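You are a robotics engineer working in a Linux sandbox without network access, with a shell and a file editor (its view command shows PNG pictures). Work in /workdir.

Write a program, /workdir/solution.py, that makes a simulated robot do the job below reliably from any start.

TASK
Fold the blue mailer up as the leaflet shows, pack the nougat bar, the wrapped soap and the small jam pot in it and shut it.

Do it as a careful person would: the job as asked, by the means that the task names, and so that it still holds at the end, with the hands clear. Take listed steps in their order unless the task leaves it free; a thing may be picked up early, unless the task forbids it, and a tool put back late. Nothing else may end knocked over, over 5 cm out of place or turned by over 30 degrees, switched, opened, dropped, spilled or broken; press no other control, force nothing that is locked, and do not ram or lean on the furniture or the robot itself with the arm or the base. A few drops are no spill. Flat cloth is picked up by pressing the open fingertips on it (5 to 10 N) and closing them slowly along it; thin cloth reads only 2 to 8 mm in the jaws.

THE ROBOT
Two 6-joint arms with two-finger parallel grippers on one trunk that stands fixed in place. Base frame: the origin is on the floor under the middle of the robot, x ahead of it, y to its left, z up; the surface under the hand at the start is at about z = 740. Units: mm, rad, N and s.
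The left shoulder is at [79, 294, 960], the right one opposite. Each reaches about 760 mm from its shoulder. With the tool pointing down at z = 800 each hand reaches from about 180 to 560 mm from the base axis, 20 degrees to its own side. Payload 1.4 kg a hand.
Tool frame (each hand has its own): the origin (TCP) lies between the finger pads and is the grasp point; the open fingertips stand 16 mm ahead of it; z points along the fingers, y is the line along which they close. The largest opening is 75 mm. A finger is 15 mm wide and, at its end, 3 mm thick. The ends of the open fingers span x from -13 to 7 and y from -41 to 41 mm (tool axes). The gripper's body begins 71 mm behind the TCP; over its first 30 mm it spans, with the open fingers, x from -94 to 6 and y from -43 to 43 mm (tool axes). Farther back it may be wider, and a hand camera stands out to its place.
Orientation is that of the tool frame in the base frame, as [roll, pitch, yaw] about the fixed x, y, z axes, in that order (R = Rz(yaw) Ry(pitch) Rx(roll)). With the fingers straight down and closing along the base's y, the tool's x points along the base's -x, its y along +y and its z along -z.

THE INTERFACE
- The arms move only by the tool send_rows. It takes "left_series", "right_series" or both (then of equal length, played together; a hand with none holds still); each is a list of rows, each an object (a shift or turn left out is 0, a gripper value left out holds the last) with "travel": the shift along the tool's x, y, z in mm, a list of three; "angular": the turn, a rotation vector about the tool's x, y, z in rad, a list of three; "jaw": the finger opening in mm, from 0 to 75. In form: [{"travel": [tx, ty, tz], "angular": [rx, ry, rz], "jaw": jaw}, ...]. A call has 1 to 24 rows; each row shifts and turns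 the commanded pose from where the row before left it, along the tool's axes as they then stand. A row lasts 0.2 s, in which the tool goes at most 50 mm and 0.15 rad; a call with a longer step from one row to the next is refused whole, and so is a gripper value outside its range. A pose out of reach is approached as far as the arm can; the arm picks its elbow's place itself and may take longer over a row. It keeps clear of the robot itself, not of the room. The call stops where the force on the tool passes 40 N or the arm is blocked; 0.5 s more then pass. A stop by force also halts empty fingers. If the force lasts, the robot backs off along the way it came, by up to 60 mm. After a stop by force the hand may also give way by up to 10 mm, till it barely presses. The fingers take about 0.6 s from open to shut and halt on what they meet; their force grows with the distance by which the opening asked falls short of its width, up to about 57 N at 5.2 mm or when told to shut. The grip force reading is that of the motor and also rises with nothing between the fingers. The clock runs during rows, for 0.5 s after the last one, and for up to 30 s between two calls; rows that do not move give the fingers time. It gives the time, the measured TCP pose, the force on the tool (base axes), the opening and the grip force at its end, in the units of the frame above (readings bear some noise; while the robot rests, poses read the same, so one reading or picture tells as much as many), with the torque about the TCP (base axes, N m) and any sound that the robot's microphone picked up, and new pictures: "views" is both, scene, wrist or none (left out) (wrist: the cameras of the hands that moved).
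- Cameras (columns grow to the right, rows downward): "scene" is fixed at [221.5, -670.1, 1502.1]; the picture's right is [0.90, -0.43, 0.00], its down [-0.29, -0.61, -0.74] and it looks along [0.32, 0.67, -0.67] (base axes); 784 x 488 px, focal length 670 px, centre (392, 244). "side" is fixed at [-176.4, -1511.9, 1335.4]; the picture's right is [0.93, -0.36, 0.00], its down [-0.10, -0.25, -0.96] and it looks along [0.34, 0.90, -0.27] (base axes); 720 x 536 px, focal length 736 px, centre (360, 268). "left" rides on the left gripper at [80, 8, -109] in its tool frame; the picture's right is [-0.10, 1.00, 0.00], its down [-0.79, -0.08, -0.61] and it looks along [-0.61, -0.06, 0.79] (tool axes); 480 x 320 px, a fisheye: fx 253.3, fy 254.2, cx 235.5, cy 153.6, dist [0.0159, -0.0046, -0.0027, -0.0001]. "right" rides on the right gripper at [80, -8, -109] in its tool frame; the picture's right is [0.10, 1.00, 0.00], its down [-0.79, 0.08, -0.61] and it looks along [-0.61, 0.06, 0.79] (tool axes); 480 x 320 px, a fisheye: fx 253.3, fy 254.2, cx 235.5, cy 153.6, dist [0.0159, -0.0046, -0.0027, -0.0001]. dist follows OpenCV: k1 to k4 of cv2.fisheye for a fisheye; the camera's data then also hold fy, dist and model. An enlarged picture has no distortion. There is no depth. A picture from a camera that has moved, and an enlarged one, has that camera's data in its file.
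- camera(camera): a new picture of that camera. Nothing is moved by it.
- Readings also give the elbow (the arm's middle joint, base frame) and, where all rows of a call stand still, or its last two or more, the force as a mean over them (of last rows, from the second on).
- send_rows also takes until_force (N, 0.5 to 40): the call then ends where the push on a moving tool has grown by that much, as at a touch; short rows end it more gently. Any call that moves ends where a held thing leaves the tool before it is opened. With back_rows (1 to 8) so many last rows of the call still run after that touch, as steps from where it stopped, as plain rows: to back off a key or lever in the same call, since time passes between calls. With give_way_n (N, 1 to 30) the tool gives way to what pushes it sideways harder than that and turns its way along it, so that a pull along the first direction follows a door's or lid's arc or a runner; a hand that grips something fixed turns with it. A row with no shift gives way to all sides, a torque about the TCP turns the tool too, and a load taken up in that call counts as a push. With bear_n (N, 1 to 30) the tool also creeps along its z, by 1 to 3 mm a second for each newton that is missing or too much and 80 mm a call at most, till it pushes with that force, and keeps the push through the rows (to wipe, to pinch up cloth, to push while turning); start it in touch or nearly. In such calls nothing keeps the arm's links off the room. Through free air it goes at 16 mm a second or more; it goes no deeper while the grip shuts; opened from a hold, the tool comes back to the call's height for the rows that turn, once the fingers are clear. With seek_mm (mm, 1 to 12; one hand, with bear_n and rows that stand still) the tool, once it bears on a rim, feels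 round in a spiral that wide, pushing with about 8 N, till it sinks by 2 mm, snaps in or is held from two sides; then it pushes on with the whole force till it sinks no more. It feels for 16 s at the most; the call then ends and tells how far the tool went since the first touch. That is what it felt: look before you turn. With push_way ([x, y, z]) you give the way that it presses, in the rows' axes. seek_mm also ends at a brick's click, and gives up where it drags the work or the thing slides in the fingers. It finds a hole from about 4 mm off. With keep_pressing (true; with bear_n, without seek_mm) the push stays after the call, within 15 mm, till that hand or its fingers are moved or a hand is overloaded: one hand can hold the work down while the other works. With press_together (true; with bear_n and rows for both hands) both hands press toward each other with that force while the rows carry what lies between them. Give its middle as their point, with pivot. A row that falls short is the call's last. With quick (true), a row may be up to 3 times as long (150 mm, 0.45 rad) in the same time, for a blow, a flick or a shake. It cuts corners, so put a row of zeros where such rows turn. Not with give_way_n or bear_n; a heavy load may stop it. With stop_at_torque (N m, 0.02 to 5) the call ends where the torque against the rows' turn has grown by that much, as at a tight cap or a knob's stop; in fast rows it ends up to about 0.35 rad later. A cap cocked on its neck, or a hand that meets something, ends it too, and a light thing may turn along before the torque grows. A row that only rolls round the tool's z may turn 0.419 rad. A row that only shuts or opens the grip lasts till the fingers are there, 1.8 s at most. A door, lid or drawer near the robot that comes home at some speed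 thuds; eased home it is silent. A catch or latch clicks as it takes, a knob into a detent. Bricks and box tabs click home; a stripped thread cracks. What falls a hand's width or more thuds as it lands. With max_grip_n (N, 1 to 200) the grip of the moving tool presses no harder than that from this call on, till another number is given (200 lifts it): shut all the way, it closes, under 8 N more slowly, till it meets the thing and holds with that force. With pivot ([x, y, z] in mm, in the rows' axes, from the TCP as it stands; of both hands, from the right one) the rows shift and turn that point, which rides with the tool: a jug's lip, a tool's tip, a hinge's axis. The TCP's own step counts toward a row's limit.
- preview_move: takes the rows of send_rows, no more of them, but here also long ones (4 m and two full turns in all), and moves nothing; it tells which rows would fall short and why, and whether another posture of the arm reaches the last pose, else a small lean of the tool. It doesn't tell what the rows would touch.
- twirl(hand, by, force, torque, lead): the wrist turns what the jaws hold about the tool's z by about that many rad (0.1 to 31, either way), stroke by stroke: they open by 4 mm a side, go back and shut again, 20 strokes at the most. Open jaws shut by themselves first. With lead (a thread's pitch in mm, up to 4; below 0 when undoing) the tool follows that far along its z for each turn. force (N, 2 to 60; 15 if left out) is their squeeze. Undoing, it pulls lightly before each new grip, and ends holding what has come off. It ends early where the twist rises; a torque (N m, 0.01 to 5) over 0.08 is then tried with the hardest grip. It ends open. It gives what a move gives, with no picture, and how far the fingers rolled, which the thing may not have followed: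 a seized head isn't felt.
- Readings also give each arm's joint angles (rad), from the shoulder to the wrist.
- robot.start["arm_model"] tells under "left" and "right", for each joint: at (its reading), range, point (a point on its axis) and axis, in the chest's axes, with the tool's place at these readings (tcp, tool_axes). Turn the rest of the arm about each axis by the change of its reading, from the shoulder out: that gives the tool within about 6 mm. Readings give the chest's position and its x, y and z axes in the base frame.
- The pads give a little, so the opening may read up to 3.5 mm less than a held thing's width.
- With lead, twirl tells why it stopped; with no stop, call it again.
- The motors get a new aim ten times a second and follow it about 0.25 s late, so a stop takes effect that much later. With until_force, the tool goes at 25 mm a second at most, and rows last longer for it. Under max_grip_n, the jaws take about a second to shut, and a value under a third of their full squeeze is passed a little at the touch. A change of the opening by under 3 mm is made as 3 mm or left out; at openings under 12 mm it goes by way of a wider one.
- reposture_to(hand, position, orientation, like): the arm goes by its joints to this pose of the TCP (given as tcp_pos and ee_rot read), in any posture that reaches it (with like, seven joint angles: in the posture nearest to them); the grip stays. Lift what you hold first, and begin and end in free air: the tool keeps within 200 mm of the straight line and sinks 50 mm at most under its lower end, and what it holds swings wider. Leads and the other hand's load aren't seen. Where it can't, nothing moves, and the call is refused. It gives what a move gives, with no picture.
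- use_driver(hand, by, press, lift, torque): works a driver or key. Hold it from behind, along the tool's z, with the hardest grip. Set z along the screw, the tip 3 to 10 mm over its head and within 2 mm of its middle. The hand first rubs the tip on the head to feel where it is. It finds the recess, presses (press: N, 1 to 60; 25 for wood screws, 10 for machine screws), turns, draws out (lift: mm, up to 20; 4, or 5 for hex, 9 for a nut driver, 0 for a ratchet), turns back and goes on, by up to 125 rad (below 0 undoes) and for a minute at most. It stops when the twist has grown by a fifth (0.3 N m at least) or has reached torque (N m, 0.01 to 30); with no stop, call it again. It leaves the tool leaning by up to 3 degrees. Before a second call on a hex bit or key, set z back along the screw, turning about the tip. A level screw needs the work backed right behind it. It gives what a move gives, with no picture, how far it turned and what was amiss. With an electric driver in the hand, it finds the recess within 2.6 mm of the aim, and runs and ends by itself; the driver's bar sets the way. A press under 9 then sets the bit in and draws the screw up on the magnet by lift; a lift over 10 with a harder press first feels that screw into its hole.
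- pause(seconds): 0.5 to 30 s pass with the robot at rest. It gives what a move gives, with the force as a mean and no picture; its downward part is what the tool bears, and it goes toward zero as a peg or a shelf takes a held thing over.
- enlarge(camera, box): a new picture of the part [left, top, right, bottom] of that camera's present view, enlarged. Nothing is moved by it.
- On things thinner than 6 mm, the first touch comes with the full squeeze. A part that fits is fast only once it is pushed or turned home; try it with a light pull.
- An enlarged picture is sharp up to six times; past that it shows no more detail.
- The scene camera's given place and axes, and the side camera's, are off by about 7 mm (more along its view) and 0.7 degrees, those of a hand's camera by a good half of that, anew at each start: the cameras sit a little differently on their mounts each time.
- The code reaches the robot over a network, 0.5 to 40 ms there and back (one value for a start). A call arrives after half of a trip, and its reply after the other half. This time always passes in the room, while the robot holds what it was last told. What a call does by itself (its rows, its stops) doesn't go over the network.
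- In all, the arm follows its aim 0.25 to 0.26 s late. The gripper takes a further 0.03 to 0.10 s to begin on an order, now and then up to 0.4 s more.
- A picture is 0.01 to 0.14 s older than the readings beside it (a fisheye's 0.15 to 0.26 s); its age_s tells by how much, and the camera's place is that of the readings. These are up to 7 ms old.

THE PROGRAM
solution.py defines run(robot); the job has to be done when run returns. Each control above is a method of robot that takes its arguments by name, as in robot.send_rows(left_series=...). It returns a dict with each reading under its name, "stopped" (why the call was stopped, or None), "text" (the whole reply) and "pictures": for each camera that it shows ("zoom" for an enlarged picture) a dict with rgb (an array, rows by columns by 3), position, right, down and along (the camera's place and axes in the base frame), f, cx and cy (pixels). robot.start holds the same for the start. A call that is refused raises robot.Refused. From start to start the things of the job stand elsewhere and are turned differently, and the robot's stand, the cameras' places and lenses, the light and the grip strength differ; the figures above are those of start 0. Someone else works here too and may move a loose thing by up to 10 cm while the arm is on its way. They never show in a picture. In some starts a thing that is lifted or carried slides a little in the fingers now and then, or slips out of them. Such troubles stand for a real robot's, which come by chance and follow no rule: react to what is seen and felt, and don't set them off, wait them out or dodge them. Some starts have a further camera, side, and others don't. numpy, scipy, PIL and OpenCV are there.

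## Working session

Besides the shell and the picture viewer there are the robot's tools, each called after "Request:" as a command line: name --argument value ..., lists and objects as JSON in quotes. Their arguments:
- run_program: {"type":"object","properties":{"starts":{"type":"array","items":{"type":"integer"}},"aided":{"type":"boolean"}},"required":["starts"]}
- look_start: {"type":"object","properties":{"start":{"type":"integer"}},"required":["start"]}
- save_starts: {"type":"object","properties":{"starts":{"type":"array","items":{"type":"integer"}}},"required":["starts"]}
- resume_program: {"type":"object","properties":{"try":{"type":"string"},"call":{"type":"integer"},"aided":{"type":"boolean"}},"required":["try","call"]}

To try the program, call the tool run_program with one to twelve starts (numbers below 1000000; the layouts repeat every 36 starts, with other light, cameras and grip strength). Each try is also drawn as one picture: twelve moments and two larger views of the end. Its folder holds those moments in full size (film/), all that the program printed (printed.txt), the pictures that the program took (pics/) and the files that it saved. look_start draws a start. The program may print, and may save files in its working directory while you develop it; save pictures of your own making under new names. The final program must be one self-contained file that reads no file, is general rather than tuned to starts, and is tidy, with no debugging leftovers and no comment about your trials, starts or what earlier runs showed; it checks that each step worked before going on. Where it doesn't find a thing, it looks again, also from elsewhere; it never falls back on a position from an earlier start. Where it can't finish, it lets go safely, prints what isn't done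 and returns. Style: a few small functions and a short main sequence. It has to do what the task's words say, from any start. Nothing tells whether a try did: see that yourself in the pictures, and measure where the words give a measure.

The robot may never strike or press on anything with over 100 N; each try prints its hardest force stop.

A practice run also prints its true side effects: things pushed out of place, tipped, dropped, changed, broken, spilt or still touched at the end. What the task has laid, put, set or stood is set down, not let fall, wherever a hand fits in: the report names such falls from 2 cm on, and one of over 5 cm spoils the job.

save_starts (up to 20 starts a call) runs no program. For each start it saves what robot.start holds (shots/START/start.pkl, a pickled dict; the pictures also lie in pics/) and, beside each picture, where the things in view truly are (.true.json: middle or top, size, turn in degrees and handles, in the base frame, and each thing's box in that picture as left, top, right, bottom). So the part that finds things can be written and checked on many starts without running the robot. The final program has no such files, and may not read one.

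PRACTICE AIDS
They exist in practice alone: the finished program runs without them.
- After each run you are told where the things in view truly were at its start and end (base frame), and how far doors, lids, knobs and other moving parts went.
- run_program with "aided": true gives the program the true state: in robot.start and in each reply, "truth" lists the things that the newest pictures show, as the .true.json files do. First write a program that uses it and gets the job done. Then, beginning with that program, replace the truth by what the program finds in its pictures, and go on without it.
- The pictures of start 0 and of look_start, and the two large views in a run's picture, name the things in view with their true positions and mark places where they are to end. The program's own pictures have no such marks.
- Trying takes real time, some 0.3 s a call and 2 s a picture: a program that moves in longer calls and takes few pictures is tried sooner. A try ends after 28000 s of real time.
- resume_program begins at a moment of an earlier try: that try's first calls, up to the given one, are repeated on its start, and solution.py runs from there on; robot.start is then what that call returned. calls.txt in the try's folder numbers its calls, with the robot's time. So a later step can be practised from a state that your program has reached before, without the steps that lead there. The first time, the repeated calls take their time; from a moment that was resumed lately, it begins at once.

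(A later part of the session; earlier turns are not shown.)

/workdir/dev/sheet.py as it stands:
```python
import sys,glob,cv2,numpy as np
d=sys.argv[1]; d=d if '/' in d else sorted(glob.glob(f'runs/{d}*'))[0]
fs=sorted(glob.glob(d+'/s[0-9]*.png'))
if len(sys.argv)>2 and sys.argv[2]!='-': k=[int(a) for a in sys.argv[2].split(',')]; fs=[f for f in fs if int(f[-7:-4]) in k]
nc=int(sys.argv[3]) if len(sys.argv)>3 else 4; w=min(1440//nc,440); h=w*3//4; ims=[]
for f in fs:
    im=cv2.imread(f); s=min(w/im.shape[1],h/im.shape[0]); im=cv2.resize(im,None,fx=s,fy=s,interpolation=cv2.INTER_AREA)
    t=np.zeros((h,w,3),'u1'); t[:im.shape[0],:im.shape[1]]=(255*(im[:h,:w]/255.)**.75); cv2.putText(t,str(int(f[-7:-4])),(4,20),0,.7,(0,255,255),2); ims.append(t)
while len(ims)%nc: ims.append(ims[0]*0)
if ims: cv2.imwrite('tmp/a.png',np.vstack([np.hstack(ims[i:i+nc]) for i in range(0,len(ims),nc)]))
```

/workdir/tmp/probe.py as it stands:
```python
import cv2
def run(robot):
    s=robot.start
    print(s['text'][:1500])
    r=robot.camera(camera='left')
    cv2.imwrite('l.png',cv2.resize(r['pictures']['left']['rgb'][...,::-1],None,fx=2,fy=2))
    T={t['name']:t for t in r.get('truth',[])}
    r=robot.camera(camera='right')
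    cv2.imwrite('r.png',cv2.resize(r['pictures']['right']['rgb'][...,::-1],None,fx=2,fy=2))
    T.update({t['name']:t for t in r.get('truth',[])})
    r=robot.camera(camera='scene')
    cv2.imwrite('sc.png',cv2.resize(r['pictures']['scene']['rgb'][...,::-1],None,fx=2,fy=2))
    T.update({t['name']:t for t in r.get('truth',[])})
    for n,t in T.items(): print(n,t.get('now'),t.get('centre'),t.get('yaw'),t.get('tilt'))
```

```bash
cd /workdir && cat dev/hooks.py; cat dev/lg.sh; ls runs/090_start266; grep -n -i -A1 "stroke_back\|raise_side\|squeeze_side" runs/090_start266/log.txt | cut -c1-330 | head -30
```

```text
# ======================= dev hooks
import pickle,sys,traceback
np.set_printoptions(precision=1,suppress=True,linewidth=200)
LOG=open('log.txt','w'); DEV={'n':0,'k':0,'truth':{}}
def log(*a): print(*a,file=LOG,flush=True)
def _short(n): return ''.join(w[0] for w in n.split()[2:])
def truth(r):
    for t in r.get('truth',[]):
        DEV['truth'][t['name']]=t
        if t['name'] in('nougat bar','wrapped soap','small jam pot') and not DEV.get('packing'):
            o=DEV.setdefault('at',{}).setdefault(t['name'],t['centre'])
            if norm(np.subtract(o,t['centre']))>3: log('   MOVED',DEV['n'],t['name'],o,t['centre']); DEV['at'][t['name']]=t['centre']
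    T=r.get('truth',[])
    return ' '.join(f"{_short(t['name'])}={t['now']:.{DEV.get('digits',0)}f}" for t in T if 'now' in t and abs(t['now'])>3.5 and (not 87.5<t['now']<92 or t['name'].endswith(DEV.get('always',('back wall','front wall')))))+' '+' '.join(f"[{t['centre'][0]:.0f},{t['centre'][1]:.0f},{t['centre'][2]-741:.0f}] y{(t['yaw']+270)%360-180:.0f} t{t['tilt']}" for t in T if t['name']=='blue mailer')
class Counter:
    def __init__(s,r): s.r=r; s.start=r.start; s.Refused=r.Refused
    def __getattr__(s,k):
        def f(**kw):
            DEV['n']+=1; r=getattr(s.r,k)(**kw); DEV['last']=r
            if k=='send_rows':
                x=[l for l in r['text'].split('\n') if any(w in l for w in('heard','stopped','out of reach'))]
                if x: log('   TEXT',DEV['n'],' | '.join(x)[:150])
            return r
        return f
def _caller():
    f=sys._getframe(2)
    while f.f_code.co_name in("move","press","go","park","shut","sink","creep","<listcomp>"): f=f.f_back
    return f.f_code.co_name
_go=Bot.go
def go(s,h,*g,**k):
    try: _go(s,h,*g,**k)
    finally:
        Bi=inv(s.box); G=s.arms[h].goal; r=s.reply; I=lambda v:','.join(f'{x:.0f}' for x in v)
        log(DEV['n'],h[0],f"{r['clock']:.0f}",_caller(),'to',I(apply(Bi@G,TIP)),'e',I(Bi[:3,:3]@(apply(s.measured(h),TIP)-apply(G,TIP))),'F',I(Bi[:3,:3]@r[h+'_contact_force']),'w',r[h+'_grip_width'],f"g{r[h+'_gripper_force']:.0f}",'|',(_things() if DEV.get('packing') and _caller() in('pack','drag','pack_goods','take_hold','back_off') else truth(r)))
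Bot.go=go
_photo=Bot.photograph
def photograph(s,h): DEV['pic']=_photo(s,h); return DEV['pic']
Bot.photograph=photograph
def overlay(pic,view,folds,k=2):
    im=cv2.resize(pic['rgb'][...,::-1],None,fx=k,fy=k,interpolation=cv2.INTER_CUBIC); im=np.uint8(255*(im/255)**.75)
    P,seen=visible_edges(pic,view,folds)
    for u,v in project(pic,view,on_panels(folds,EDGE_PANEL[seen],P[seen]))*k: cv2.circle(im,(int(u),int(v)),1,(0,255,0),-1)
    return im
_fit=fit_mailer
def fit_mailer(*a,**k):
    r=_fit(*a,**k); DEV.setdefault('fits',[]).append(r[0]); return r
_look=Bot.look
def look(s,h,loose={},*a,**k):
    box,folds=s.box,dict(s.folds); DEV['fits']=[]; ok=_look(s,h,loose,*a,**k); pic,cam=DEV['pic']; DEV['k']+=1; T=DEV['last'].get('truth',[])
    cv2.imwrite(f"s{DEV['k']:03d}.png",overlay(pic,inv(s.box)@cam,s.folds)); pickle.dump((pic,cam,box,folds,loose,a,k,T),open(f"look{DEV['k']:03d}.pkl",'wb'))
    tr={t['name'][12:].replace(' wall','').replace('lid wing','wing').replace(' flap',''):t['now'] for t in T if 'now' in t}
    log('  LOOK',DEV['k'],h[0],_caller(),f"n={max(DEV['fits'])}/{visible_edges(pic,inv(s.box)@cam,s.folds)[1].sum()}",'d',twist(inv(box)@s.box).round(0),f'box {s.box[0,3]:.0f},{s.box[1,3]:.0f},{heading(s.box[:,0]):.1f}',' '.join(f"{_short('a b '+n)}={s.folds.get(n,0):.1f}({tr.get(n,'?')})" for n in loose),'|',truth(DEV['last']).split('[')[-1] if T else '')
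    return ok
Bot.look=look
_solve=solve_flaws
def solve_flaws(b,sights): r=_solve(b,sights); log('  cal',len(sights),round(r.max(initial=0),1)); return r
def save(b,name,**extra):
    pickle.dump(({h:a.__dict__ for h,a in b.arms.items()},{k:v for k,v in b.__dict__.items() if k not in('robot','reply','arms')},DEV['n'],extra),open(name+'.pkl','wb')); log('SAVED',name,'at call',DEV['n'])
def load(robot,path):
    A,rest,DEV['n'],extra=pickle.load(open('/workdir/runs/'+path+'.pkl','rb')); b=Bot.__new__(Bot); b.__dict__.update(rest); b.robot=Counter(robot); b.reply=robot.start; b.arms={}; b.extra=extra
    for h,d in A.items(): b.arms[h]=Arm.__new__(Arm); b.arms[h].adrift=False; b.arms[h].__dict__.update(d)
    return b
def snap(b,cam='side',half=170,at=(0,0,60)):
    cams=DEV.setdefault('cams',{})
    if cam not in cams:
        try: cams[cam]=b.robot.camera(camera=cam)['pictures'][cam]
        except Exception: DEV['n']-=1; return snap(b,'scene',half,at)
    c=cams[cam]; P=apply(b.box,at); u,v=project(c,camera_pose(c),P); k=half*c['f']/norm(P-c['position']); H,W=c['rgb'].shape[:2]
    r=b.robot.enlarge(camera=cam,box=[max(0,int(u-k*W/H)),max(0,int(v-k)),min(W,int(u+k*W/H)),min(H,int(v+k))])
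    DEV['k']+=1; cv2.imwrite(f"s{DEV['k']:03d}.png",r['pictures']['zoom']['rgb'][...,::-1]); log('   SNAP',DEV['k'],truth(r))
def _stage(name):
    f=globals()[name]
    def g(b,*a,**k):
        if name.startswith(('pack','drag','shut','fold_tuck','lower')): DEV['packing']=1
        save(b,'_'.join([name]+[x for x in a if isinstance(x,str)]).replace(' ','_')+(a[0].name[:4] if a and isinstance(a[0],Good) else ''),args=[tuple(x) if isinstance(x,Good) else x for x in a])
        try: return f(b,*a,**k)
        except Exception as e:
            if not getattr(e,'seen',0): e.seen=1; log('FAIL',repr(e) if isinstance(e,Stuck) else traceback.format_exc())
            raise
    globals()[name]=g
for _n in('take_front_wall','crease_walls','hold_front','fold_ears','stroke_back_wall','right_walls','drag','raise_side','press_tabs','pack_goods','pack','shut_mailer','fold_tuck','lower_lid'):
    if _n in globals(): _stage(_n)
def _things(): return ' '.join(f"{t['name'].split()[-1]}[{t['centre'][0]:.0f},{t['centre'][1]:.0f},{t['centre'][2]-740:.0f}]y{t.get('yaw',0):.0f}t{t.get('tilt',0)}" for t in DEV.get('last',{}).get('truth',[]) if t['name'] in('nougat bar','wrapped soap','small jam pot'))
_fg=find_good
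def find_good(sight,good,middles):
    r=_fg(sight,good,middles); log('  GOOD',good.name,f'{r[0]:.2f}',None if r[1] is None else (r[1][:2,3].round(0),round(heading(r[1][:,0]))),'|',_things()); return r
_let_go=let_go
def let_go(b):
    log('END',_things()); snap(b,'scene',190); snap(b); _let_go(b)
_run=run
def whole(robot):
    try: _run(Counter(robot))
    except Exception: log('CRASH',traceback.format_exc())
# usage: lg.sh [grep-regex] [ids|-] [ncols] [run]
cd /workdir; d=$(ls -dt runs/${4:-*}* | head -1); echo $d; tr -s ' ' < $d/log.txt | sed -E 's/\[ /[/g; s/\. / /g; s/-0([, ])/0\1/g' | grep -E "${1:-.}" | cut -c1-200; [ "${2:--}" != 0 ] && python3 dev/sheet.py $d ${2:--} ${3:-4}
calls.txt
crease_walls.pkl
film
film.png
fold_ears_left.pkl
fold_ears_right.pkl
fold_tuck.pkl
lay_down.pkl
log.txt
look001.pkl
look002.pkl
look003.pkl
look004.pkl
look005.pkl
look006.pkl
look007.pkl
look008.pkl
look009.pkl
look010.pkl
look011.pkl
look012.pkl
look013.pkl
look014.pkl
look015.pkl
look016.pkl
look017.pkl
look018.pkl
look019.pkl
look020.pkl
look021.pkl
lower_lid.pkl
pack_goods.pkl
packjam .pkl
packnoug.pkl
packsoap.pkl
pics
press_tabs_left.pkl
press_tabs_right.pkl
printed.txt
raise_side_left.pkl
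raise_side_right.pkl
right_walls.pkl
s001.png
s002.png
s003.png
s004.png
s005.png
s006.png
s007.png
s008.png
s009.png
s010.png
s011.png
s012.png
s013.png
s014.png
s015.png
s016.png
s017.png
s018.png
s019.png
s020.png
s021.png
s022.png
s023.png
shut_mailer.pkl
solution.py
stroke_back_wall.pkl
take_front_wall.pkl
102:SAVED stroke_back_wall at call 135
103:136 l 205 stroke_back_wall to 38,73,96 e -1,1,2 F -1,0,2 w 0.0 g38 | fw=89 bw=61 [389,-177,0] y-25 t0
104:137 l 206 stroke_back_wall to 38,73,63 e -4,-1,-1 F -5,2,9 w 0.0 g38 | fw=89 bw=63 [389,-177,0] y-25 t0
105:138 l 208 stroke_back_wall to 12,73,53 e -5,-0,-6 F 2,-0,5 w 0.0 g38 | lfe=87 lbe=93 fw=90 bw=92 [389,-177,0] y-25 t0
106:139 l 210 stroke_back_wall to -8,153,128 e 0,-1,-1 F 1,-1,-2 w 0.0 g38 | fw=90 lfe=87 bw=77 [389,-177,0] y-25 t0
107:SAVED raise_side_left at call 139
108:140 l 215 raise_side to -8,125,24 e 1,-0,-1 F 6,-2,-2 w 0.0 g37 | fw=90 [389,-177,0] y-25 t0
109:141 l 217 raise_side to -8,255,135 e -1,1,0 F -8,-3,1 w 0.0 g38 | fw=90 bw=77 [389,-177,0] y-25 t0
110:142 r 219 raise_side to -52,-64,56 e 0,-2,-2 F 1,2,-2 w 2.6 g52 | fw=90 rwt=7 bw=77 riw=4 [386,-185,34] y-26 t13
111:143 l 220 raise_side to -8,185,57 e -1,2,-0 F 3,1,-0 w 0.0 g38 | fw=89 rwt=7 bw=76 [386,-186,34] y-26 t13
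112:144 r 222 raise_side to -52,-53,33 e 1,1,1 F -3,-2,2 w 2.6 g52 | liw=7 fw=89 lwt=8 low=28 bw=76 [392,-179,2] y-26 t1
113:145 r 223 raise_side to -52,-52,32 e 1,-0,-0 F 1,0,15 w 2.6 g52 | liw=7 fw=89 lwt=8 low=29 bw=76 [392,-179,1] y-26 t0
114:146 l 225 raise_side to -8,119,80 e -0,1,1 F -4,2,2 w 69.1 g0 | liw=6 lwt=7 fw=89 low=86 [392,-179,0] y-26 t0
115:147 l 226 raise_side to -8,71,58 e 1,3,2 F -3,4,3 w 69.1 g0 | lwt=53 liw=13 fw=89 lbe=95 bw=76 [392,-179,0] y-26 t0
116-   TEXT 148 stopped in row 6 (left hand): the held thing left the tool; the commanded pose is now the measured one
117:150 l 231 raise_side to -8,77,17 e 7,-1,5 F -0,1,3 w 35.2 g1 | liw=100 lwt=48 fw=89 bw=77 [392,-180,0] y-26 t0
118-   TEXT 151 stopped in row 6 (left hand): the held thing left the tool; the commanded pose is now the measured one
--
120:154 l 236 squeeze_side to -8,90,13 e 5,-0,1 F -2,1,-3 w 8.3 g42 | liw=123 lwt=56 fw=89 bw=79 [392,-179,1] y-26 t0
121:155 l 238 squeeze_side to -8,90,15 e 5,-0,1 F -0,0,-1 w 8.3 g42 | liw=123 lwt=57 fw=89 bw=80 [392,-178,1] y-26 t0
122-156 r 238 release_front to -52,-52,32 e 1,-0,-1 F -1,-2,-0 w 40.3 g0 | liw=123 lwt=57 fw=89 bw=80 [390,-178,1] y-26 t1
--
174:SAVED raise_side_right at call 213
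175:214 r 314 raise_side to -8,-125,24 e -1,-2,-1 F 2,1,-2 w 0.0 g39 | liw=119 lwt=60 fw=87 [404,-174,1] y-10 t0
176:215 r 316 raise_side to -8,-255,135 e -1,-1,0 F -1,4,-0 w 0.0 g39 | liw=119 lwt=60 fw=87 bw=86 [404,-175,1] y-10 t0
177:216 l 317 raise_side to -13,94,39 e -1,3,-1 F 6,-6,-2 w 8.6 g33 | liw=120 lwt=60 fw=87 bw=86 [402,-171,45] y-10 t13
178:217 r 318 raise_side to -8,-185,57 e -1,-3,1 F 1,-4,-0 w 0.0 g40 | liw=120 lwt=60 fw=87 bw=86 [402,-166,43] y-10 t13
179:218 l 320 raise_side to -13,90,15 e 0,-2,1 F -2,3,1 w 8.6 g33 | liw=119 riw=8 lwt=60 rwt=8 row=27 fw=87 bw=86 [404,-178,7] y-10 t2
180:219 l 321 raise_side to -13,90,14 e -4,1,-3 F -3,3,10 w 8.6 g33 | liw=119 riw=7 lwt=61 rwt=8 row=29 fw=87 bw=86 [402,-175,1] y-10 t0
181:220 r 323 raise_side to -8,-119,80 e 1,-2,0 F 2,-2,-1 w 69.1 g0 | liw=119 riw=6 lwt=60 rwt=7 row=86 [402,-175,1] y-10 t0
```

```bash
cd /workdir && python3 - <<'E'
import glob,re
for f in sorted(glob.glob('runs/0[789]*_start*/log.txt')):
    L=open(f).read().split('\n')
    st=[l for l in L if re.match(r'\d+ l \d+ stroke_back_wall',l)]
    if len(st)<4: continue
    g=lambda l,k:(re.search(r'\b'+k+r'=(-?\d+)',l) or [0,'--'])[1]
    rs=[l for l in L if re.match(r'\d+ [lr] \d+ raise_side',l)][:9]
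    sq=[l for l in L if re.match(r'\d+ l \d+ (squeeze_side|lock_side)',l)][:2]
    print(f[5:17],'stroke',[g(l,'bw') for l in st[:4]],'e',[re.search(r' e (\S+)',l)[1] for l in st[1:3]],'raise',' '.join(g(l,'bw') for l in rs),'sq',[(g(l,'bw'),g(l,'lwt'),re.search(r' w (\S+)',l)[1]) for l in sq[-1:]])
E
```

```text
072_start10/ stroke ['60', '62', '92', '76'] e ['-4,-0,-2', '-5,-1,-7'] raise -- 75 75 75 75 75 -- 75 75 sq [('76', '54', '8.7')]
072_start17/ stroke ['61', '63', '92', '77'] e ['-3,1,-3', '-3,0,-8'] raise -- 76 76 76 76 75 -- 75 75 sq [('76', '54', '8.4')]
072_start21/ stroke ['57', '61', '92', '76'] e ['-3,1,-1', '-6,0,-7'] raise -- 75 74 74 74 74 -- 74 74 sq [('76', '54', '8.7')]
072_start24/ stroke ['58', '60', '92', '77'] e ['-3,1,-1', '-9,-1,-5'] raise -- 77 76 76 76 76 -- 76 76 sq [('78', '55', '8.4')]
072_start27/ stroke ['59', '61', '92', '76'] e ['-2,-1,-0', '-2,0,-7'] raise 76 76 76 76 75 75 -- 75 75 sq [('76', '54', '8.3')]
072_start35/ stroke ['57', '61', '92', '--'] e ['-4,0,-1', '-7,-1,-8'] raise -- 76 76 76 76 75 -- 75 75 sq [('76', '54', '8.5')]
072_start6/l stroke ['60', '68', '92', '--'] e ['-1,-0,-4', '2,-0,-6'] raise 77 77 77 77 77 77 -- 77 77 sq [('80', '57', '8.5')]
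072_start9/l stroke ['59', '61', '92', '75'] e ['-4,-0,-1', '-6,-1,-7'] raise -- 74 74 74 74 73 -- 73 73 sq [('74', '53', '9.6')]
075_start44/ stroke ['59', '60', '90', '75'] e ['-3,1,-1', '-5,-0,-8'] raise -- 74 74 74 74 74 -- 74 74 sq [('75', '53', '9.6')]
075_start46/ stroke ['60', '63', '89', '76'] e ['-4,0,-2', '-1,0,-8'] raise 75 75 75 75 75 74 -- 74 75 sq [('76', '54', '8.6')]
075_start48/ stroke ['58', '62', '92', '76'] e ['-3,-1,-2', '-6,0,-7'] raise -- 76 76 76 76 76 -- 76 76 sq [('77', '55', '8.4')]
075_start50/ stroke ['60', '64', '92', '76'] e ['-5,-0,-1', '-6,-1,-7'] raise -- 75 75 75 75 75 -- 75 75 sq [('76', '54', '8.7')]
075_start52/ stroke ['58', '61', '90', '76'] e ['-5,1,-2', '-6,1,-8'] raise -- 76 75 75 75 75 -- 75 75 sq [('77', '54', '8.7')]
075_start55/ stroke ['59', '63', '91', '76'] e ['-4,-1,-3', '-5,-1,-8'] raise -- 76 76 76 75 75 -- 75 75 sq [('76', '54', '8.6')]
075_start58/ stroke ['58', '61', '91', '76'] e ['-3,1,-2', '-5,1,-8'] raise 76 76 76 76 75 75 75 75 76 sq [('77', '55', '8.3')]
075_start65/ stroke ['58', '63', '90', '76'] e ['-3,1,-5', '-3,-0,-11'] raise 76 76 75 75 75 75 -- 75 75 sq [('76', '53', '8.9')]
075_start71/ stroke ['60', '62', '92', '77'] e ['-3,-2,-2', '-8,-3,-5'] raise -- 77 76 76 76 76 -- 76 76 sq [('77', '55', '8.3')]
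076_start101 stroke ['57', '61', '90', '76'] e ['-3,1,-3', '-5,0,-8'] raise 76 76 75 75 74 74 -- 74 75 sq [('76', '53', '9.0')]
076_start107 stroke ['59', '62', '92', '77'] e ['-4,1,-2', '-6,-1,-6'] raise -- 76 76 76 76 76 -- 76 76 sq [('77', '54', '8.7')]
076_start78/ stroke ['60', '61', '92', '76'] e ['-2,-2,-3', '-3,-1,-9'] raise -- 75 75 75 75 74 -- 74 75 sq [('76', '54', '8.6')]
076_start80/ stroke ['58', '61', '91', '77'] e ['-4,-0,-2', '-6,-0,-9'] raise -- 77 76 76 76 76 -- 76 76 sq [('79', '56', '8.1')]
076_start82/ stroke ['61', '64', '92', '76'] e ['-4,-1,-2', '-2,-1,-8'] raise 76 76 76 76 75 75 -- 75 75 sq [('77', '54', '8.6')]
076_start83/ stroke ['62', '64', '89', '76'] e ['-3,-0,-6', '-1,1,-10'] raise 76 76 75 75 75 75 -- 75 75 sq [('77', '54', '8.4')]
076_start84/ stroke ['60', '62', '92', '76'] e ['-2,1,-3', '-5,0,-6'] raise -- 76 76 76 75 75 -- 75 76 sq [('77', '55', '8.2')]
076_start86/ stroke ['57', '60', '92', '76'] e ['-6,-2,-1', '-9,-3,-6'] raise -- 76 75 75 75 74 -- 74 74 sq [('76', '53', '9.1')]
076_start89/ stroke ['57', '61', '89', '76'] e ['-4,1,-3', '-4,1,-8'] raise -- 76 75 75 75 75 -- 75 75 sq [('76', '54', '8.5')]
076_start95/ stroke ['57', '60', '90', '77'] e ['-2,-1,-3', '-5,0,-9'] raise 76 76 76 76 76 76 76 76 76 sq [('77', '55', '8.2')]
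076_start96/ stroke ['61', '63', '92', '77'] e ['-4,-1,-1', '-6,-1,-6'] raise 76 76 76 76 76 75 -- 75 76 sq [('77', '55', '8.4')]
076_start98/ stroke ['57', '60', '90', '76'] e ['-5,-1,-1', '-7,-0,-6'] raise 76 76 76 76 75 75 75 75 76 sq [('77', '55', '8.3')]
078_start109 stroke ['60', '62', '92', '77'] e ['-4,-2,-0', '-6,-1,-6'] raise -- 76 76 76 76 75 -- 75 75 sq [('76', '53', '8.7')]
078_start111 stroke ['58', '61', '92', '77'] e ['-4,-1,-2', '-8,-1,-7'] raise -- 76 76 76 76 76 -- 76 76 sq [('77', '54', '8.6')]
078_start112 stroke ['57', '61', '89', '76'] e ['-3,0,-1', '-3,1,-7'] raise -- 76 76 76 75 75 -- 75 75 sq [('77', '54', '8.8')]
078_start113 stroke ['57', '61', '87', '75'] e ['-6,-1,-3', '-5,-0,-8'] raise 75 75 75 75 74 74 -- 74 74 sq [('76', '54', '8.5')]
078_start123 stroke ['58', '60', '92', '76'] e ['-3,-0,-0', '-6,-1,-4'] raise -- 76 75 75 75 75 -- 75 75 sq [('76', '55', '8.4')]
078_start126 stroke ['58', '61', '92', '76'] e ['-4,0,-1', '-7,1,-8'] raise 76 76 75 75 75 75 75 75 75 sq [('76', '54', '8.8')]
078_start129 stroke ['57', '60', '92', '76'] e ['-3,-0,-1', '-9,-0,-4'] raise -- 76 75 75 75 74 -- 74 75 sq [('76', '53', '9.0')]
078_start135 stroke ['61', '64', '92', '76'] e ['-5,-1,-2', '-5,-1,-7'] raise -- 76 76 76 75 75 -- 75 76 sq [('77', '54', '8.3')]
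078_start139 stroke ['58', '60', '91', '76'] e ['-4,-0,-2', '-7,-0,-7'] raise -- 76 76 75 75 75 -- 75 75 sq [('76', '54', '8.3')]
080_start112 stroke ['60', '62', '92', '76'] e ['-1,1,-2', '-4,0,-7'] raise -- 76 75 75 75 74 -- 74 75 sq [('76', '54', '8.8')]
080_start115 stroke ['57', '61', '92', '76'] e ['-4,-0,-2', '-8,-1,-8'] raise -- 76 76 76 76 76 -- 76 76 sq [('77', '55', '8.5')]
080_start117 stroke ['60', '63', '91', '76'] e ['-4,1,-2', '-3,1,-7'] raise 76 76 75 75 75 75 -- 74 74 sq [('76', '54', '8.7')]
080_start121 stroke ['61', '62', '92', '76'] e ['-3,-0,-2', '-5,0,-8'] raise 76 76 76 76 75 75 75 75 75 sq [('77', '54', '8.5')]
080_start140 stroke ['57', '60', '92', '76'] e ['-3,0,-1', '-6,0,-7'] raise -- 76 76 76 75 75 -- 75 75 sq [('76', '54', '8.5')]
080_start141 stroke ['61', '62', '92', '76'] e ['-2,-0,-2', '-5,1,-8'] raise -- 75 75 75 75 74 -- 74 75 sq [('76', '53', '9.0')]
080_start142 stroke ['60', '62', '92', '76'] e ['-2,-1,-2', '-5,-1,-7'] raise -- 76 76 76 75 75 -- 75 75 sq [('76', '54', '8.6')]
080_start143 stroke ['58', '61', '92', '77'] e ['-4,-1,-1', '-7,-1,-7'] raise -- 76 76 76 76 75 -- 75 76 sq [('77', '55', '8.4')]
080_start144 stroke ['58', '61', '92', '77'] e ['-5,0,-2', '-7,-0,-8'] raise 76 76 76 76 76 75 -- 75 76 sq [('77', '55', '8.4')]
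080_start145 stroke ['57', '60', '91', '76'] e ['-4,-2,-3', '-6,-1,-9'] raise -- 76 75 75 75 75 -- 75 75 sq [('78', '55', '8.1')]
080_start146 stroke ['60', '61', '92', '77'] e ['-2,-0,-1', '-7,-1,-4'] raise 76 76 76 76 76 76 76 76 76 sq [('77', '55', '8.3')]
080_start147 stroke ['60', '62', '92', '76'] e ['-3,-0,-3', '-5,-1,-9'] raise -- 76 76 76 76 76 -- 76 76 sq [('77', '54', '8.6')]
081_start148 stroke ['58', '61', '88', '76'] e ['-4,0,-2', '-4,1,-8'] raise 75 75 75 75 75 74 -- 74 74 sq [('76', '53', '9.1')]
081_start150 stroke ['61', '63', '92', '77'] e ['-2,-1,-4', '-5,-0,-7'] raise -- 77 76 76 76 76 -- 76 77 sq [('78', '56', '8.2')]
081_start151 stroke ['58', '60', '92', '76'] e ['-4,-0,-3', '-8,-0,-9'] raise -- 76 76 76 76 76 -- 76 76 sq [('77', '55', '8.4')]
081_start152 stroke ['59', '61', '92', '76'] e ['-5,0,-3', '-9,-1,-8'] raise -- 76 76 75 75 75 -- 75 75 sq [('76', '54', '8.5')]
081_start153 stroke ['59', '62', '92', '76'] e ['-3,1,-2', '-6,0,-8'] raise -- 76 76 76 76 75 -- 75 76 sq [('77', '55', '8.2')]
081_start154 stroke ['60', '62', '91', '76'] e ['-3,-0,-2', '-3,1,-7'] raise -- 75 75 75 75 75 -- 75 75 sq [('76', '53', '8.8')]
081_start155 stroke ['57', '59', '92', '76'] e ['-5,1,-3', '-10,-0,-10'] raise -- 75 75 75 75 75 -- 75 75 sq [('76', '54', '8.6')]
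081_start156 stroke ['59', '62', '91', '76'] e ['-6,0,-3', '-3,1,-9'] raise 75 75 75 75 74 74 74 74 74 sq [('76', '53', '9.2')]
081_start157 stroke ['61', '63', '92', '77'] e ['-4,-0,-3', '-5,0,-9'] raise -- 76 76 76 76 75 -- 75 76 sq [('77', '55', '8.3')]
081_start158 stroke ['61', '63', '91', '76'] e ['-3,0,-1', '-4,0,-7'] raise 76 76 76 76 75 75 -- 75 75 sq [('76', '54', '8.6')]
081_start179 stroke ['59', '63', '91', '76'] e ['-5,2,-3', '-5,3,-9'] raise 76 76 75 75 75 74 -- 74 74 sq [('76', '54', '8.8')]
084_start182 stroke ['57', '61', '90', '76'] e ['-5,0,-2', '-6,0,-7'] raise -- 76 76 76 76 75 -- 75 76 sq [('77', '54', '8.6')]
084_start183 stroke ['58', '60', '92', '76'] e ['-5,1,-3', '-10,-0,-8'] raise -- 76 76 76 76 76 -- 76 76 sq [('77', '54', '8.7')]
084_start189 stroke ['57', '61', '91', '76'] e ['-6,0,-3', '-9,-1,-9'] raise 76 76 76 76 75 75 75 75 75 sq [('76', '54', '8.4')]
084_start200 stroke ['60', '60', '92', '76'] e ['-1,-1,-1', '-4,-1,-6'] raise -- 76 76 76 75 75 -- 75 76 sq [('77', '54', '8.9')]
084_start201 stroke ['58', '60', '92', '77'] e ['-2,-1,-1', '-6,-1,-8'] raise 77 77 77 77 76 76 -- 76 76 sq [('78', '55', '8.3')]
084_start203 stroke ['58', '61', '92', '77'] e ['-3,-1,-2', '-7,-0,-9'] raise -- 77 76 76 76 76 -- 76 76 sq [('77', '55', '8.3')]
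084_start204 stroke ['58', '60', '92', '--'] e ['-2,-0,-1', '-4,-1,-6'] raise -- 76 75 75 75 75 -- 75 75 sq [('76', '54', '8.6')]
084_start205 stroke ['58', '62', '92', '77'] e ['-3,-1,-0', '-5,-1,-6'] raise -- 77 76 76 76 76 -- 76 76 sq [('77', '55', '8.2')]
084_start207 stroke ['57', '60', '92', '76'] e ['-5,-1,-1', '-9,-1,-7'] raise 76 76 76 76 76 75 75 75 76 sq [('77', '54', '8.2')]
084_start208 stroke ['58', '60', '92', '76'] e ['-3,1,-2', '-8,1,-9'] raise -- 76 76 76 75 75 -- 75 75 sq [('76', '54', '8.7')]
084_start211 stroke ['59', '60', '92', '77'] e ['-4,-0,-0', '-7,-1,-7'] raise -- 76 76 76 75 75 -- 75 75 sq [('75', '80', '2.1')]
084_start214 stroke ['59', '61', '92', '76'] e ['-2,-0,-3', '-6,-1,-8'] raise -- 75 75 75 75 74 -- 74 74 sq [('76', '53', '8.9')]
086_start216 stroke ['58', '60', '92', '76'] e ['-4,1,-3', '-8,0,-9'] raise -- 76 75 75 75 75 -- 75 75 sq [('76', '54', '8.4')]
086_start217 stroke ['57', '61', '92', '76'] e ['-5,0,-2', '-8,-0,-8'] raise -- 76 75 75 75 75 -- 75 75 sq [('76', '54', '8.5')]
086_start220 stroke ['60', '64', '90', '76'] e ['-5,-1,-2', '-0,0,-7'] raise 75 75 75 75 74 74 -- 74 74 sq [('76', '53', '9.9')]
086_start221 stroke ['60', '63', '92', '77'] e ['-4,-1,-4', '-6,0,-10'] raise 76 76 76 76 76 75 75 75 75 sq [('77', '54', '8.5')]
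086_start222 stroke ['61', '62', '92', '76'] e ['-1,2,-2', '-2,1,-8'] raise -- 76 76 76 76 75 -- 75 76 sq [('77', '54', '8.4')]
086_start223 stroke ['59', '62', '89', '76'] e ['-3,1,-3', '-3,2,-9'] raise -- 76 76 76 76 75 -- 75 76 sq [('77', '54', '8.6')]
086_start224 stroke ['58', '62', '92', '76'] e ['-5,-1,-2', '-8,-1,-8'] raise -- 76 75 75 75 75 -- 75 75 sq [('77', '55', '8.4')]
086_start226 stroke ['59', '64', '91', '75'] e ['-7,-2,-2', '-5,-0,-8'] raise -- 75 74 74 74 74 -- 74 74 sq [('75', '52', '10.1')]
086_start227 stroke ['59', '60', '92', '77'] e ['-2,1,-4', '-8,1,-8'] raise -- 76 76 76 76 75 -- 75 76 sq [('77', '55', '8.2')]
086_start228 stroke ['60', '63', '92', '76'] e ['-4,1,-0', '-5,0,-6'] raise -- 76 75 75 75 75 -- 75 76 sq [('77', '55', '8.4')]
086_start229 stroke ['59', '62', '92', '76'] e ['-2,0,-2', '-5,0,-6'] raise -- 76 75 75 75 75 -- 75 75 sq [('76', '55', '8.3')]
086_start251 stroke ['58', '61', '92', '77'] e ['-3,0,-2', '-5,-0,-8'] raise -- 77 76 76 76 76 -- 76 76 sq [('77', '55', '8.4')]
090_start266 stroke ['61', '63', '92', '77'] e ['-4,-1,-1', '-5,-0,-6'] raise -- 77 77 76 76 76 -- 76 77 sq [('80', '57', '8.3')]
090_start267 stroke ['60', '62', '92', '76'] e ['-1,1,-1', '-3,0,-6'] raise 76 76 76 76 75 75 -- 75 75 sq [('77', '54', '8.5')]
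090_start268 stroke ['58', '61', '88', '76'] e ['-7,-0,-2', '-5,-1,-7'] raise 76 76 75 75 75 74 -- 74 75 sq [('76', '54', '9.0')]
090_start269 stroke ['59', '60', '92', '76'] e ['-2,0,-1', '-6,0,-8'] raise 76 76 75 75 75 75 -- 75 75 sq [('76', '54', '8.4')]
090_start270 stroke ['59', '62', '92', '76'] e ['-4,-0,-2', '-7,-1,-7'] raise -- 76 76 76 76 76 -- 76 76 sq [('77', '54', '8.6')]
090_start271 stroke ['57', '61', '92', '76'] e ['-4,0,-1', '-7,-1,-8'] raise 76 76 75 75 75 75 -- 75 75 sq [('76', '54', '8.7')]
090_start274 stroke ['58', '61', '92', '77'] e ['-1,-1,-1', '-4,-0,-7'] raise -- 76 76 76 76 76 -- 76 76 sq [('77', '54', '8.4')]
090_start278 stroke ['58', '60', '91', '77'] e ['-4,0,-2', '-5,0,-7'] raise -- 76 76 76 76 76 -- 76 76 sq [('77', '55', '8.3')]
090_start281 stroke ['58', '62', '90', '76'] e ['-2,-2,-4', '-3,1,-10'] raise -- 76 75 75 74 74 -- 74 75 sq [('76', '53', '8.9')]
090_start282 stroke ['60', '62', '92', '76'] e ['-1,1,-3', '-5,-0,-8'] raise -- 76 76 76 76 75 -- 75 76 sq [('77', '55', '8.4')]
090_start284 stroke ['60', '61', '92', '77'] e ['-2,-0,-1', '-6,0,-6'] raise -- 77 77 77 76 76 -- 76 77 sq [('78', '55', '8.2')]
090_start285 stroke ['58', '61', '92', '77'] e ['-3,1,-2', '-6,1,-8'] raise 77 77 77 77 76 76 76 76 77 sq [('79', '56', '8.2')]
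093_start317 stroke ['57', '61', '90', '76'] e ['-3,1,-3', '-5,0,-9'] raise -- 76 76 76 75 75 -- 75 75 sq [('76', '53', '9.0')]
093_start321 stroke ['59', '63', '90', '77'] e ['-5,-0,-1', '-4,-0,-6'] raise -- 77 77 77 76 76 -- 76 77 sq [('79', '56', '8.2')]
```

```bash
cd /workdir && grep -E "crease_walls|overbend|lay_down|hold_front|regrasp" runs/093_start317/log.txt | cut -c1-170; awk 'NR>=84 && NR<=150 {printf "%s:%s:%s ", $1,$2,$4}' runs/102_start351/calls.txt; echo; ls runs/102_start351/film runs/102_start351/pics | tr '\n' ' '; python3 - <<'E'
import glob,re
out=[]
for f in sorted(glob.glob('runs/0[789]*_start*/log.txt')):
    L=[l for l in open(f) if re.match(r'\d+ l \d+ (overbend_walls|crease_walls)',l)]
    b=[int(m[1]) for l in L if (m:=re.search(r'\bbw=(-?\d+)',l))]
    if b: out.append(max(b))
print(out)
E
```

```text
SAVED crease_walls at call 114
115 r 161 crease_walls to -173,158,256 e -2,-0,-1 F -0,0,1 w 2.7 g18 | fw=27 [328,-48,211] y20 t48
116 l 164 overbend_walls to 88,200,0 e 0,1,-0 F 2,2,1 w 69.8 g0 | fw=27 [327,-48,211] y20 t48
117 l 165 overbend_walls to 88,100,0 e -1,-1,1 F -1,1,-0 w 69.8 g0 | fw=27 [327,-48,211] y20 t48
118 l 166 overbend_walls to 88,100,0 e -1,-0,0 F 1,-1,0 w 2.0 g50 | fw=30 [329,-48,213] y20 t46
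119 l 171 overbend_walls to -129,100,125 e 9,1,3 F 4,-1,-1 w 2.0 g50 | fw=138 bw=6 [314,-109,285] y21 t82
120 l 175 overbend_walls to 84,100,-33 e -0,-1,1 F 4,-2,3 w 2.0 g50 | fw=18 [318,-47,204] y20 t56
121 l 181 overbend_walls to 27,100,-8 e -3,-1,17 F 1,-1,6 w 2.3 g50 | fw=43 low=-5 [319,-52,210] y22 t38
123 l 189 overbend_walls to 67,100,30 e 2,-1,-0 F -1,0,-4 w 2.0 g50 | fw=34 bw=65 [330,-49,212] y20 t43
124 l 190 crease_walls to 67,100,30 e 1,-2,0 F -0,1,1 w 59.7 g0 | fw=34 bw=65 [330,-49,213] y20 t43
125 l 191 crease_walls to 67,190,30 e 2,-1,-1 F 0,-2,-1 w 59.7 g0 | fw=34 bw=65 [330,-49,213] y20 t43
126 l 194 crease_walls to 231,355,-150 e -1,-1,1 F 1,1,3 w 59.7 g0 | fw=34 bw=65 [331,-49,213] y19 t43
127 r 198 crease_walls to -58,-25,45 e -1,0,1 F -4,-2,2 w 2.7 g50 | fw=87 bw=64 [402,-279,4] y-12 t2
128 r 199 crease_walls to -77,-25,38 e -1,-0,0 F 1,0,-1 w 35.5 g0 | fw=59 bw=65 [403,-280,0] y-12 t0
SAVED hold_front at call 128
129 r 200 regrasp_front to -103,-55,88 e -2,-1,0 F 1,1,-2 w 35.5 g0 | fw=59 bw=65 [403,-280,0] y-12 t0
  LOOK 7 r regrasp_front n=104/114 d [-0.  0. -0. -1. -0.  0.] box 409,-280,-12.1 f=58.0(59.1) b=64.2(64.7) l=0.9(0.4) | 403,-280,0] y-12 t0
132 r 204 regrasp_front to -72,-55,29 e -2,0,2 F -3,-1,2 w 43.7 g0 | fw=59 bw=65 [403,-280,0] y-12 t0
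133 r 205 regrasp_front to -68,-55,31 e 0,-0,2 F -6,0,10 w 2.3 g50 | fw=68 bw=64 [404,-280,0] y-12 t0
134 r 206 hold_front to -57,-55,33 e 1,0,2 F -3,0,11 w 2.3 g50 | fw=89 bw=64 [404,-280,0] y-12 t0
135 r 207 hold_front to -56,-55,33 e 1,-1,1 F -3,0,20 w 2.3 g50 | fw=89 bw=64 [404,-280,0] y-12 t0
84:107.6:send_rows 85:108.8:send_rows 86:110.3:send_rows 87:111.3:pause 88:111.4:camera 89:112.7:send_rows 90:113.6:send_rows 91:115.0:send_rows 92:120.9:send_rows 93:123.5:send_rows 94:124.4:send_rows 95:126.0:send_rows 96:127.0:pause 97:127.0:camera 98:128.4:send_rows 99:129.5:send_rows 100:130.9:send_rows 101:136.8:send_rows 102:139.9:send_rows 103:140.8:send_rows 104:142.4:send_rows 105:143.4:pause 106:143.4:camera 107:145.0:send_rows 108:145.9:send_rows 109:147.7:send_rows 110:149.4:send_rows 111:152.1:send_rows 112:153.0:send_rows 113:154.1:pause 114:154.1:camera 115:158.3:send_rows 116:160.9:send_rows 117:162.2:send_rows 118:163.4:send_rows 119:167.6:send_rows 120:172.2:send_rows 121:177.4:send_rows 122:181.9:pause 123:185.1:send_rows 124:186.7:send_rows 125:187.8:send_rows 126:190.2:send_rows 127:194.4:send_rows 128:195.7:send_rows 129:197.2:send_rows 130:198.2:pause 131:198.2:camera 132:200.0:send_rows 133:201.4:send_rows 134:202.5:send_rows 135:203.5:send_rows 136:207.9:send_rows 137:208.9:pause 138:208.9:camera 139:210.4:send_rows 140:213.5:send_rows 141:215.1:send_rows 142:216.7:send_rows 143:220.7:send_rows 144:221.7:pause 145:221.7:camera 146:223.5:send_rows 147:226.7:send_rows 148:227.8:send_rows 149:229.2:send_rows 150:231.1:send_rows 
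runs/102_start351/film: 00_0s.png 01_17s.png 02_36s.png 03_52s.png 04_69s.png 05_85s.png 06_121s.png 07_145s.png 08_172s.png 09_208s.png 10_248s.png 11_277s.png  runs/102_start351/pics: 000_left.json 000_left.png 000_right.json 000_right.png 000_scene.json 000_scene.png 000_side.json 000_side.png 002_left.json 002_left.png 004_right.json 004_right.png 009_right.json 009_right.png 013_right.json 013_right.png 016_right.json 016_right.png 020_right.json 020_right.png 023_right.json 023_right.png 027_right.json 027_right.png 031_right.json 031_right.png 034_zoom.json 034_zoom.png 037_zoom.json 037_zoom.png 041_zoom.json 041_zoom.png 046_left.json 046_left.png 050_left.json 050_left.png 053_left.json 053_left.png 057_left.json 057_left.png 061_left.json 061_left.png 064_left.json 064_left.png 068_left.json 068_left.png 071_zoom.json 071_zoom.png 075_zoom.json 075_zoom.png 078_zoom.json 078_zoom.png 089_right.json 089_right.png 091_right.json 091_right.png 095_right.json 095_right.png 106_right.json 106_right.png 116_right.json 116_right.png 127_right.json 127_right.png 137_right.json 137_right.png 158_right.json 158_right.png 166_left.json 166_left.png 174_left.json 174_left.png [66, 69, 67, 69, 66, 66, 67, 66, 65, 69, 68, 67, 65, 68, 67, 70, 68, 66, 138, 66, 65, 69, 67, 66, 68, 67, 68, 67, 68, 69, 65, 68, 66, 78, 69, 65, 67, 67, 67, 67, 68, 70, 70, 69, 71, 70, 69, 70, 68, 67, 67, 67, 67, 69, 65, 67, 68, 68, 63, 65, 69, 69, 67, 66, 65, 68, 64, 138, 66, 68, 72, 66, 137, 68, 69, 66, 66, 65, 67, 66, 69, 68, 66, 67, 68, 67, 67, 70, 70, 68, 65, 67, 68, 66, 67, 65, 66, 69, 71, 65, 74]
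```

```bash
cd /workdir && cp tmp/probe.py solution.py
```

```text
(no output)
```

Request:
resume_program --try "102_start351" --call 121 --aided true

```text
start 351: the program ran to its end; ended at 178 s after 3 calls; force stops 0; side effects: gift mailer front is still touched; gift mailer left back ear is still touched; gift mailer left inner is still touched; picture: runs/104_start351/film.png
truly, at the start (base frame, mm): blue mailer middle [424.0, -146.0, 741.0], turned -40.0 degrees; nougat bar middle [572.0, 187.0, 748.0], turned 148.0 degrees; blue mailer inside top [426.0, -143.0, 743.0], turned -40.0 degrees; wrapped soap middle [340.0, 123.0, 750.0], turned 9.0 degrees; small jam pot middle [447.0, 122.0, 755.0], turned -174.0 degrees; blue mailer left front ear middle [281.0, -137.0, 741.0], turned to -0.0 degrees (shut 90.0, open 0.0); blue mailer left outer wall middle [329.0, -66.0, 741.0], turned to -0.0 degrees (shut 90.0, open 0.0); blue mailer left wall top middle [303.0, -44.0, 741.0], turned to 0.0 degrees (shut 90.0, open 0.0); blue mailer front wall middle [368.0, -212.0, 741.0], turned to 0.0 degrees (shut 90.0, open 0.0); blue mailer left inner wall middle [278.0, -23.0, 741.0], turned to 0.0 degrees (shut 90.0, open 0.0); blue mailer left lid wing middle [455.0, 54.0, 741.0], turned to 0.0 degrees (shut 90.0, open 0.0); blue mailer left back ear middle [391.0, -6.0, 741.0], turned to 0.0 degrees (shut 90.0, open 0.0); blue mailer back wall middle [480.0, -79.0, 741.0], turned to -0.0 degrees (shut 90.0, open 0.0); blue mailer right front ear middle [456.0, -285.0, 741.0], turned to -0.0 degrees (shut 90.0, open 0.0); blue mailer right outer wall middle [518.0, -226.0, 741.0], turned to -0.0 degrees (shut 90.0, open 0.0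); blue mailer lid middle [535.0, -14.0, 741.0], turned to -0.0 degrees (shut 90.0, open 0.0)
truly, at the end (base frame, mm): blue mailer middle [324.0, -61.0, 946.0], turned -73.0 degrees; nougat bar middle [572.0, 187.0, 748.0], turned 148.0 degrees; blue mailer inside top [328.0, -60.0, 946.0], turned -73.0 degrees; wrapped soap middle [340.0, 123.0, 750.0], turned 9.0 degrees; small jam pot middle [447.0, 122.0, 755.0], turned -174.0 degrees; blue mailer left back ear middle [336.0, 38.0, 1016.0], turned to 6.7 degrees (shut 90.0, open 0.0); blue mailer front wall middle [271.0, -105.0, 986.0], turned to 49.0 degrees (shut 90.0, open 0.0); blue mailer left outer wall middle [292.0, 39.0, 1012.0], turned to -9.0 degrees (shut 90.0, open 0.0); blue mailer left wall top middle [282.0, 68.0, 1026.0], turned to -2.4 degrees (shut 90.0, open 0.0); blue mailer left inner wall middle [270.0, 96.0, 1038.0], turned to -2.0 degrees (shut 90.0, open 0.0); blue mailer lid middle [347.0, -105.0, 1019.0], turned to 0.7 degrees (shut 90.0, open 0.0); blue mailer right front ear middle [298.0, -196.0, 921.0], turned to -1.2 degrees (shut 90.0, open 0.0); blue mailer left lid wing middle [322.0, -23.0, 1078.0], turned to 0.0 degrees (shut 90.0, open 0.0); blue mailer tuck flap middle [329.0, -155.0, 1082.0], turned to 1.2 degrees (shut 90.0, open 0.0); blue mailer left front ear middle [243.0, -13.0, 1049.0], turned to -1.2 degrees (shut 90.0, open 0.0); blue mailer right lid wing middle [372.0, -189.0, 962.0], turned to 0.4 degrees (shut 90.0, open 0.0)
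truly, parts that move: blue mailer left front ear turns from 90 (shut) to 0 (open) degrees: -0 at the start, -3 to -0 on the way, -1.2 at the end; blue mailer left outer wall turns from 90 (shut) to 0 (open) degrees: -0 at the start, -9.1 to 0.1 on the way, -9 at the end; blue mailer left wall top turns from 90 (shut) to 0 (open) degrees: 0 at the start, -2.4 to 0 on the way, -2.4 at the end; blue mailer front wall turns from 90 (shut) to 0 (open) degrees: 0 at the start, 0 to 138.5 on the way, 49 at the end; blue mailer left inner wall turns from 90 (shut) to 0 (open) degrees: 0 at the start, -2.1 to 0 on the way, -2 at the end; blue mailer left lid wing turns from 90 (shut) to 0 (open) degrees: 0 at the start, 0 to 0 on the way, 0 at the end; blue mailer left back ear turns from 90 (shut) to 0 (open) degrees: 0 at the start, -1.5 to 6.8 on the way, 6.7 at the end; blue mailer back wall turns from 90 (shut) to 0 (open) degrees: -0 at the start, -4.3 to 6.9 on the way, -0.2 at the end
clock: 177.4
left_tcp_pos: [332.4, 56.0, 1017.8]
left_ee_rot: [2.533, 0.888, 1.222]
left_contact_force: [5.7, 2.8, 5.4]
left_wrist_torque: [-0.93, 0.14, -0.12]
left_grip_width: 2.0
left_gripper_force: 59.4
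left_joint angles: [0.583, -0.305, 0.0, 2.236, 0.272, 1.063, -0.777]
left_elbow: [11.1, 333.0, 1212.0]
right_tcp_pos: [274.8, -138.5, 998.2]
right_ee_rot: [-2.719, 0.611, -1.204]
right_contact_force: [-0.9, -4.4, -1.2]
right_wrist_torque: [0.44, 0.08, 0.4]
right_grip_width: 2.4
right_gripper_force: 59.0
right_joint angles: [0.487, -0.471, 0.0, 2.222, 0.829, 1.082, -1.171]
right_elbow: [-28.1, -347.1, 1195.1]
left joints allow a turn about the tool's z of: [1.222, -2.967]
chest position: [-0.1, 0.1, 960.1]
chest axes: [[1.0, 0.0, 0.0], [0.0, 1.0, 0.0], [0.0, 0.0, 1.0]]
blue mailer None [324.0, -61.0, 946.0] -73.0 39
nougat bar None [572.0, 187.0, 748.0] 148.0 0
blue mailer inside None None -73.0 None
wrapped soap None [340.0, 123.0, 750.0] 9.0 0
small jam pot None [447.0, 122.0, 755.0] -174.0 0
blue mailer left back ear 6.7 [336.0, 38.0, 1016.0] None None
blue mailer front wall 49.0 [271.0, -105.0, 986.0] None None
blue mailer left outer wall -9.0 [292.0, 39.0, 1012.0] None None
blue mailer left wall top -2.4 [282.0, 68.0, 1026.0] None None
blue mailer left inner wall -2.0 [270.0, 96.0, 1038.0] None None
blue mailer lid 0.7 [347.0, -105.0, 1019.0] None None
blue mailer right front ear -1.2 [298.0, -196.0, 921.0] None None
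blue mailer left lid wing 0.0 [322.0, -23.0, 1078.0] None None
blue mailer tuck flap 1.2 [329.0, -155.0, 1082.0] None None
blue mailer left front ear -1.2 [243.0, -13.0, 1049.0] None None
blue mailer right lid wing 0.4 [372.0, -189.0, 962.0] None None
```

```bash
cd /workdir && cp old/final100.py solution.py; python3 -c "
import cv2,numpy as np
d='runs/104_start351/'
f=lambda n:cv2.imread(d+n)
l,r,s=f('l.png'),f('r.png'),f('sc.png')
s=s[100:740,200:1160]
cv2.imwrite('tmp/v.png',cv2.resize(np.vstack([np.hstack([l,r]),np.hstack([s,s*0])]),None,fx=.7,fy=.7))
"; sed -n 1,200p src/a_geom.py | grep -n -A42 "^CARD" | head -80
```

```text
21:CARD = 2.5
22-
23-
24-class Stuck(Exception):
25-    """A step of the job could not be done."""
26-
27-
28-# ---------------------------------------------------------------- poses
29-
30-def vec(*values):
31-    return np.array(values, float)
32-
33-
34-def sin(angle):
35-    return np.sin(np.radians(angle))
36-
37-
38-def cos(angle):
39-    return np.cos(np.radians(angle))
40-
41-
42-def heading(way):
43-    return np.degrees(np.arctan2(way[1], way[0]))
44-
45-
46-def rot(axis, angle):
47-    return cv2.Rodrigues(axis * np.radians(angle))[0]
48-
49-
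50-def rotvec(turn):
51-    return Rotation.from_matrix(turn[:3, :3]).as_rotvec()
52-
53-
54-def pose(turn=np.eye(3), place=(0, 0, 0)):
55-    result = np.eye(4)
56-    result[:3, :3], result[:3, 3] = turn, place
57-    return result
58-
59-
60-def shift(x=0, y=0, z=0):
61-    return pose(place=(x, y, z))
62-
63-
```

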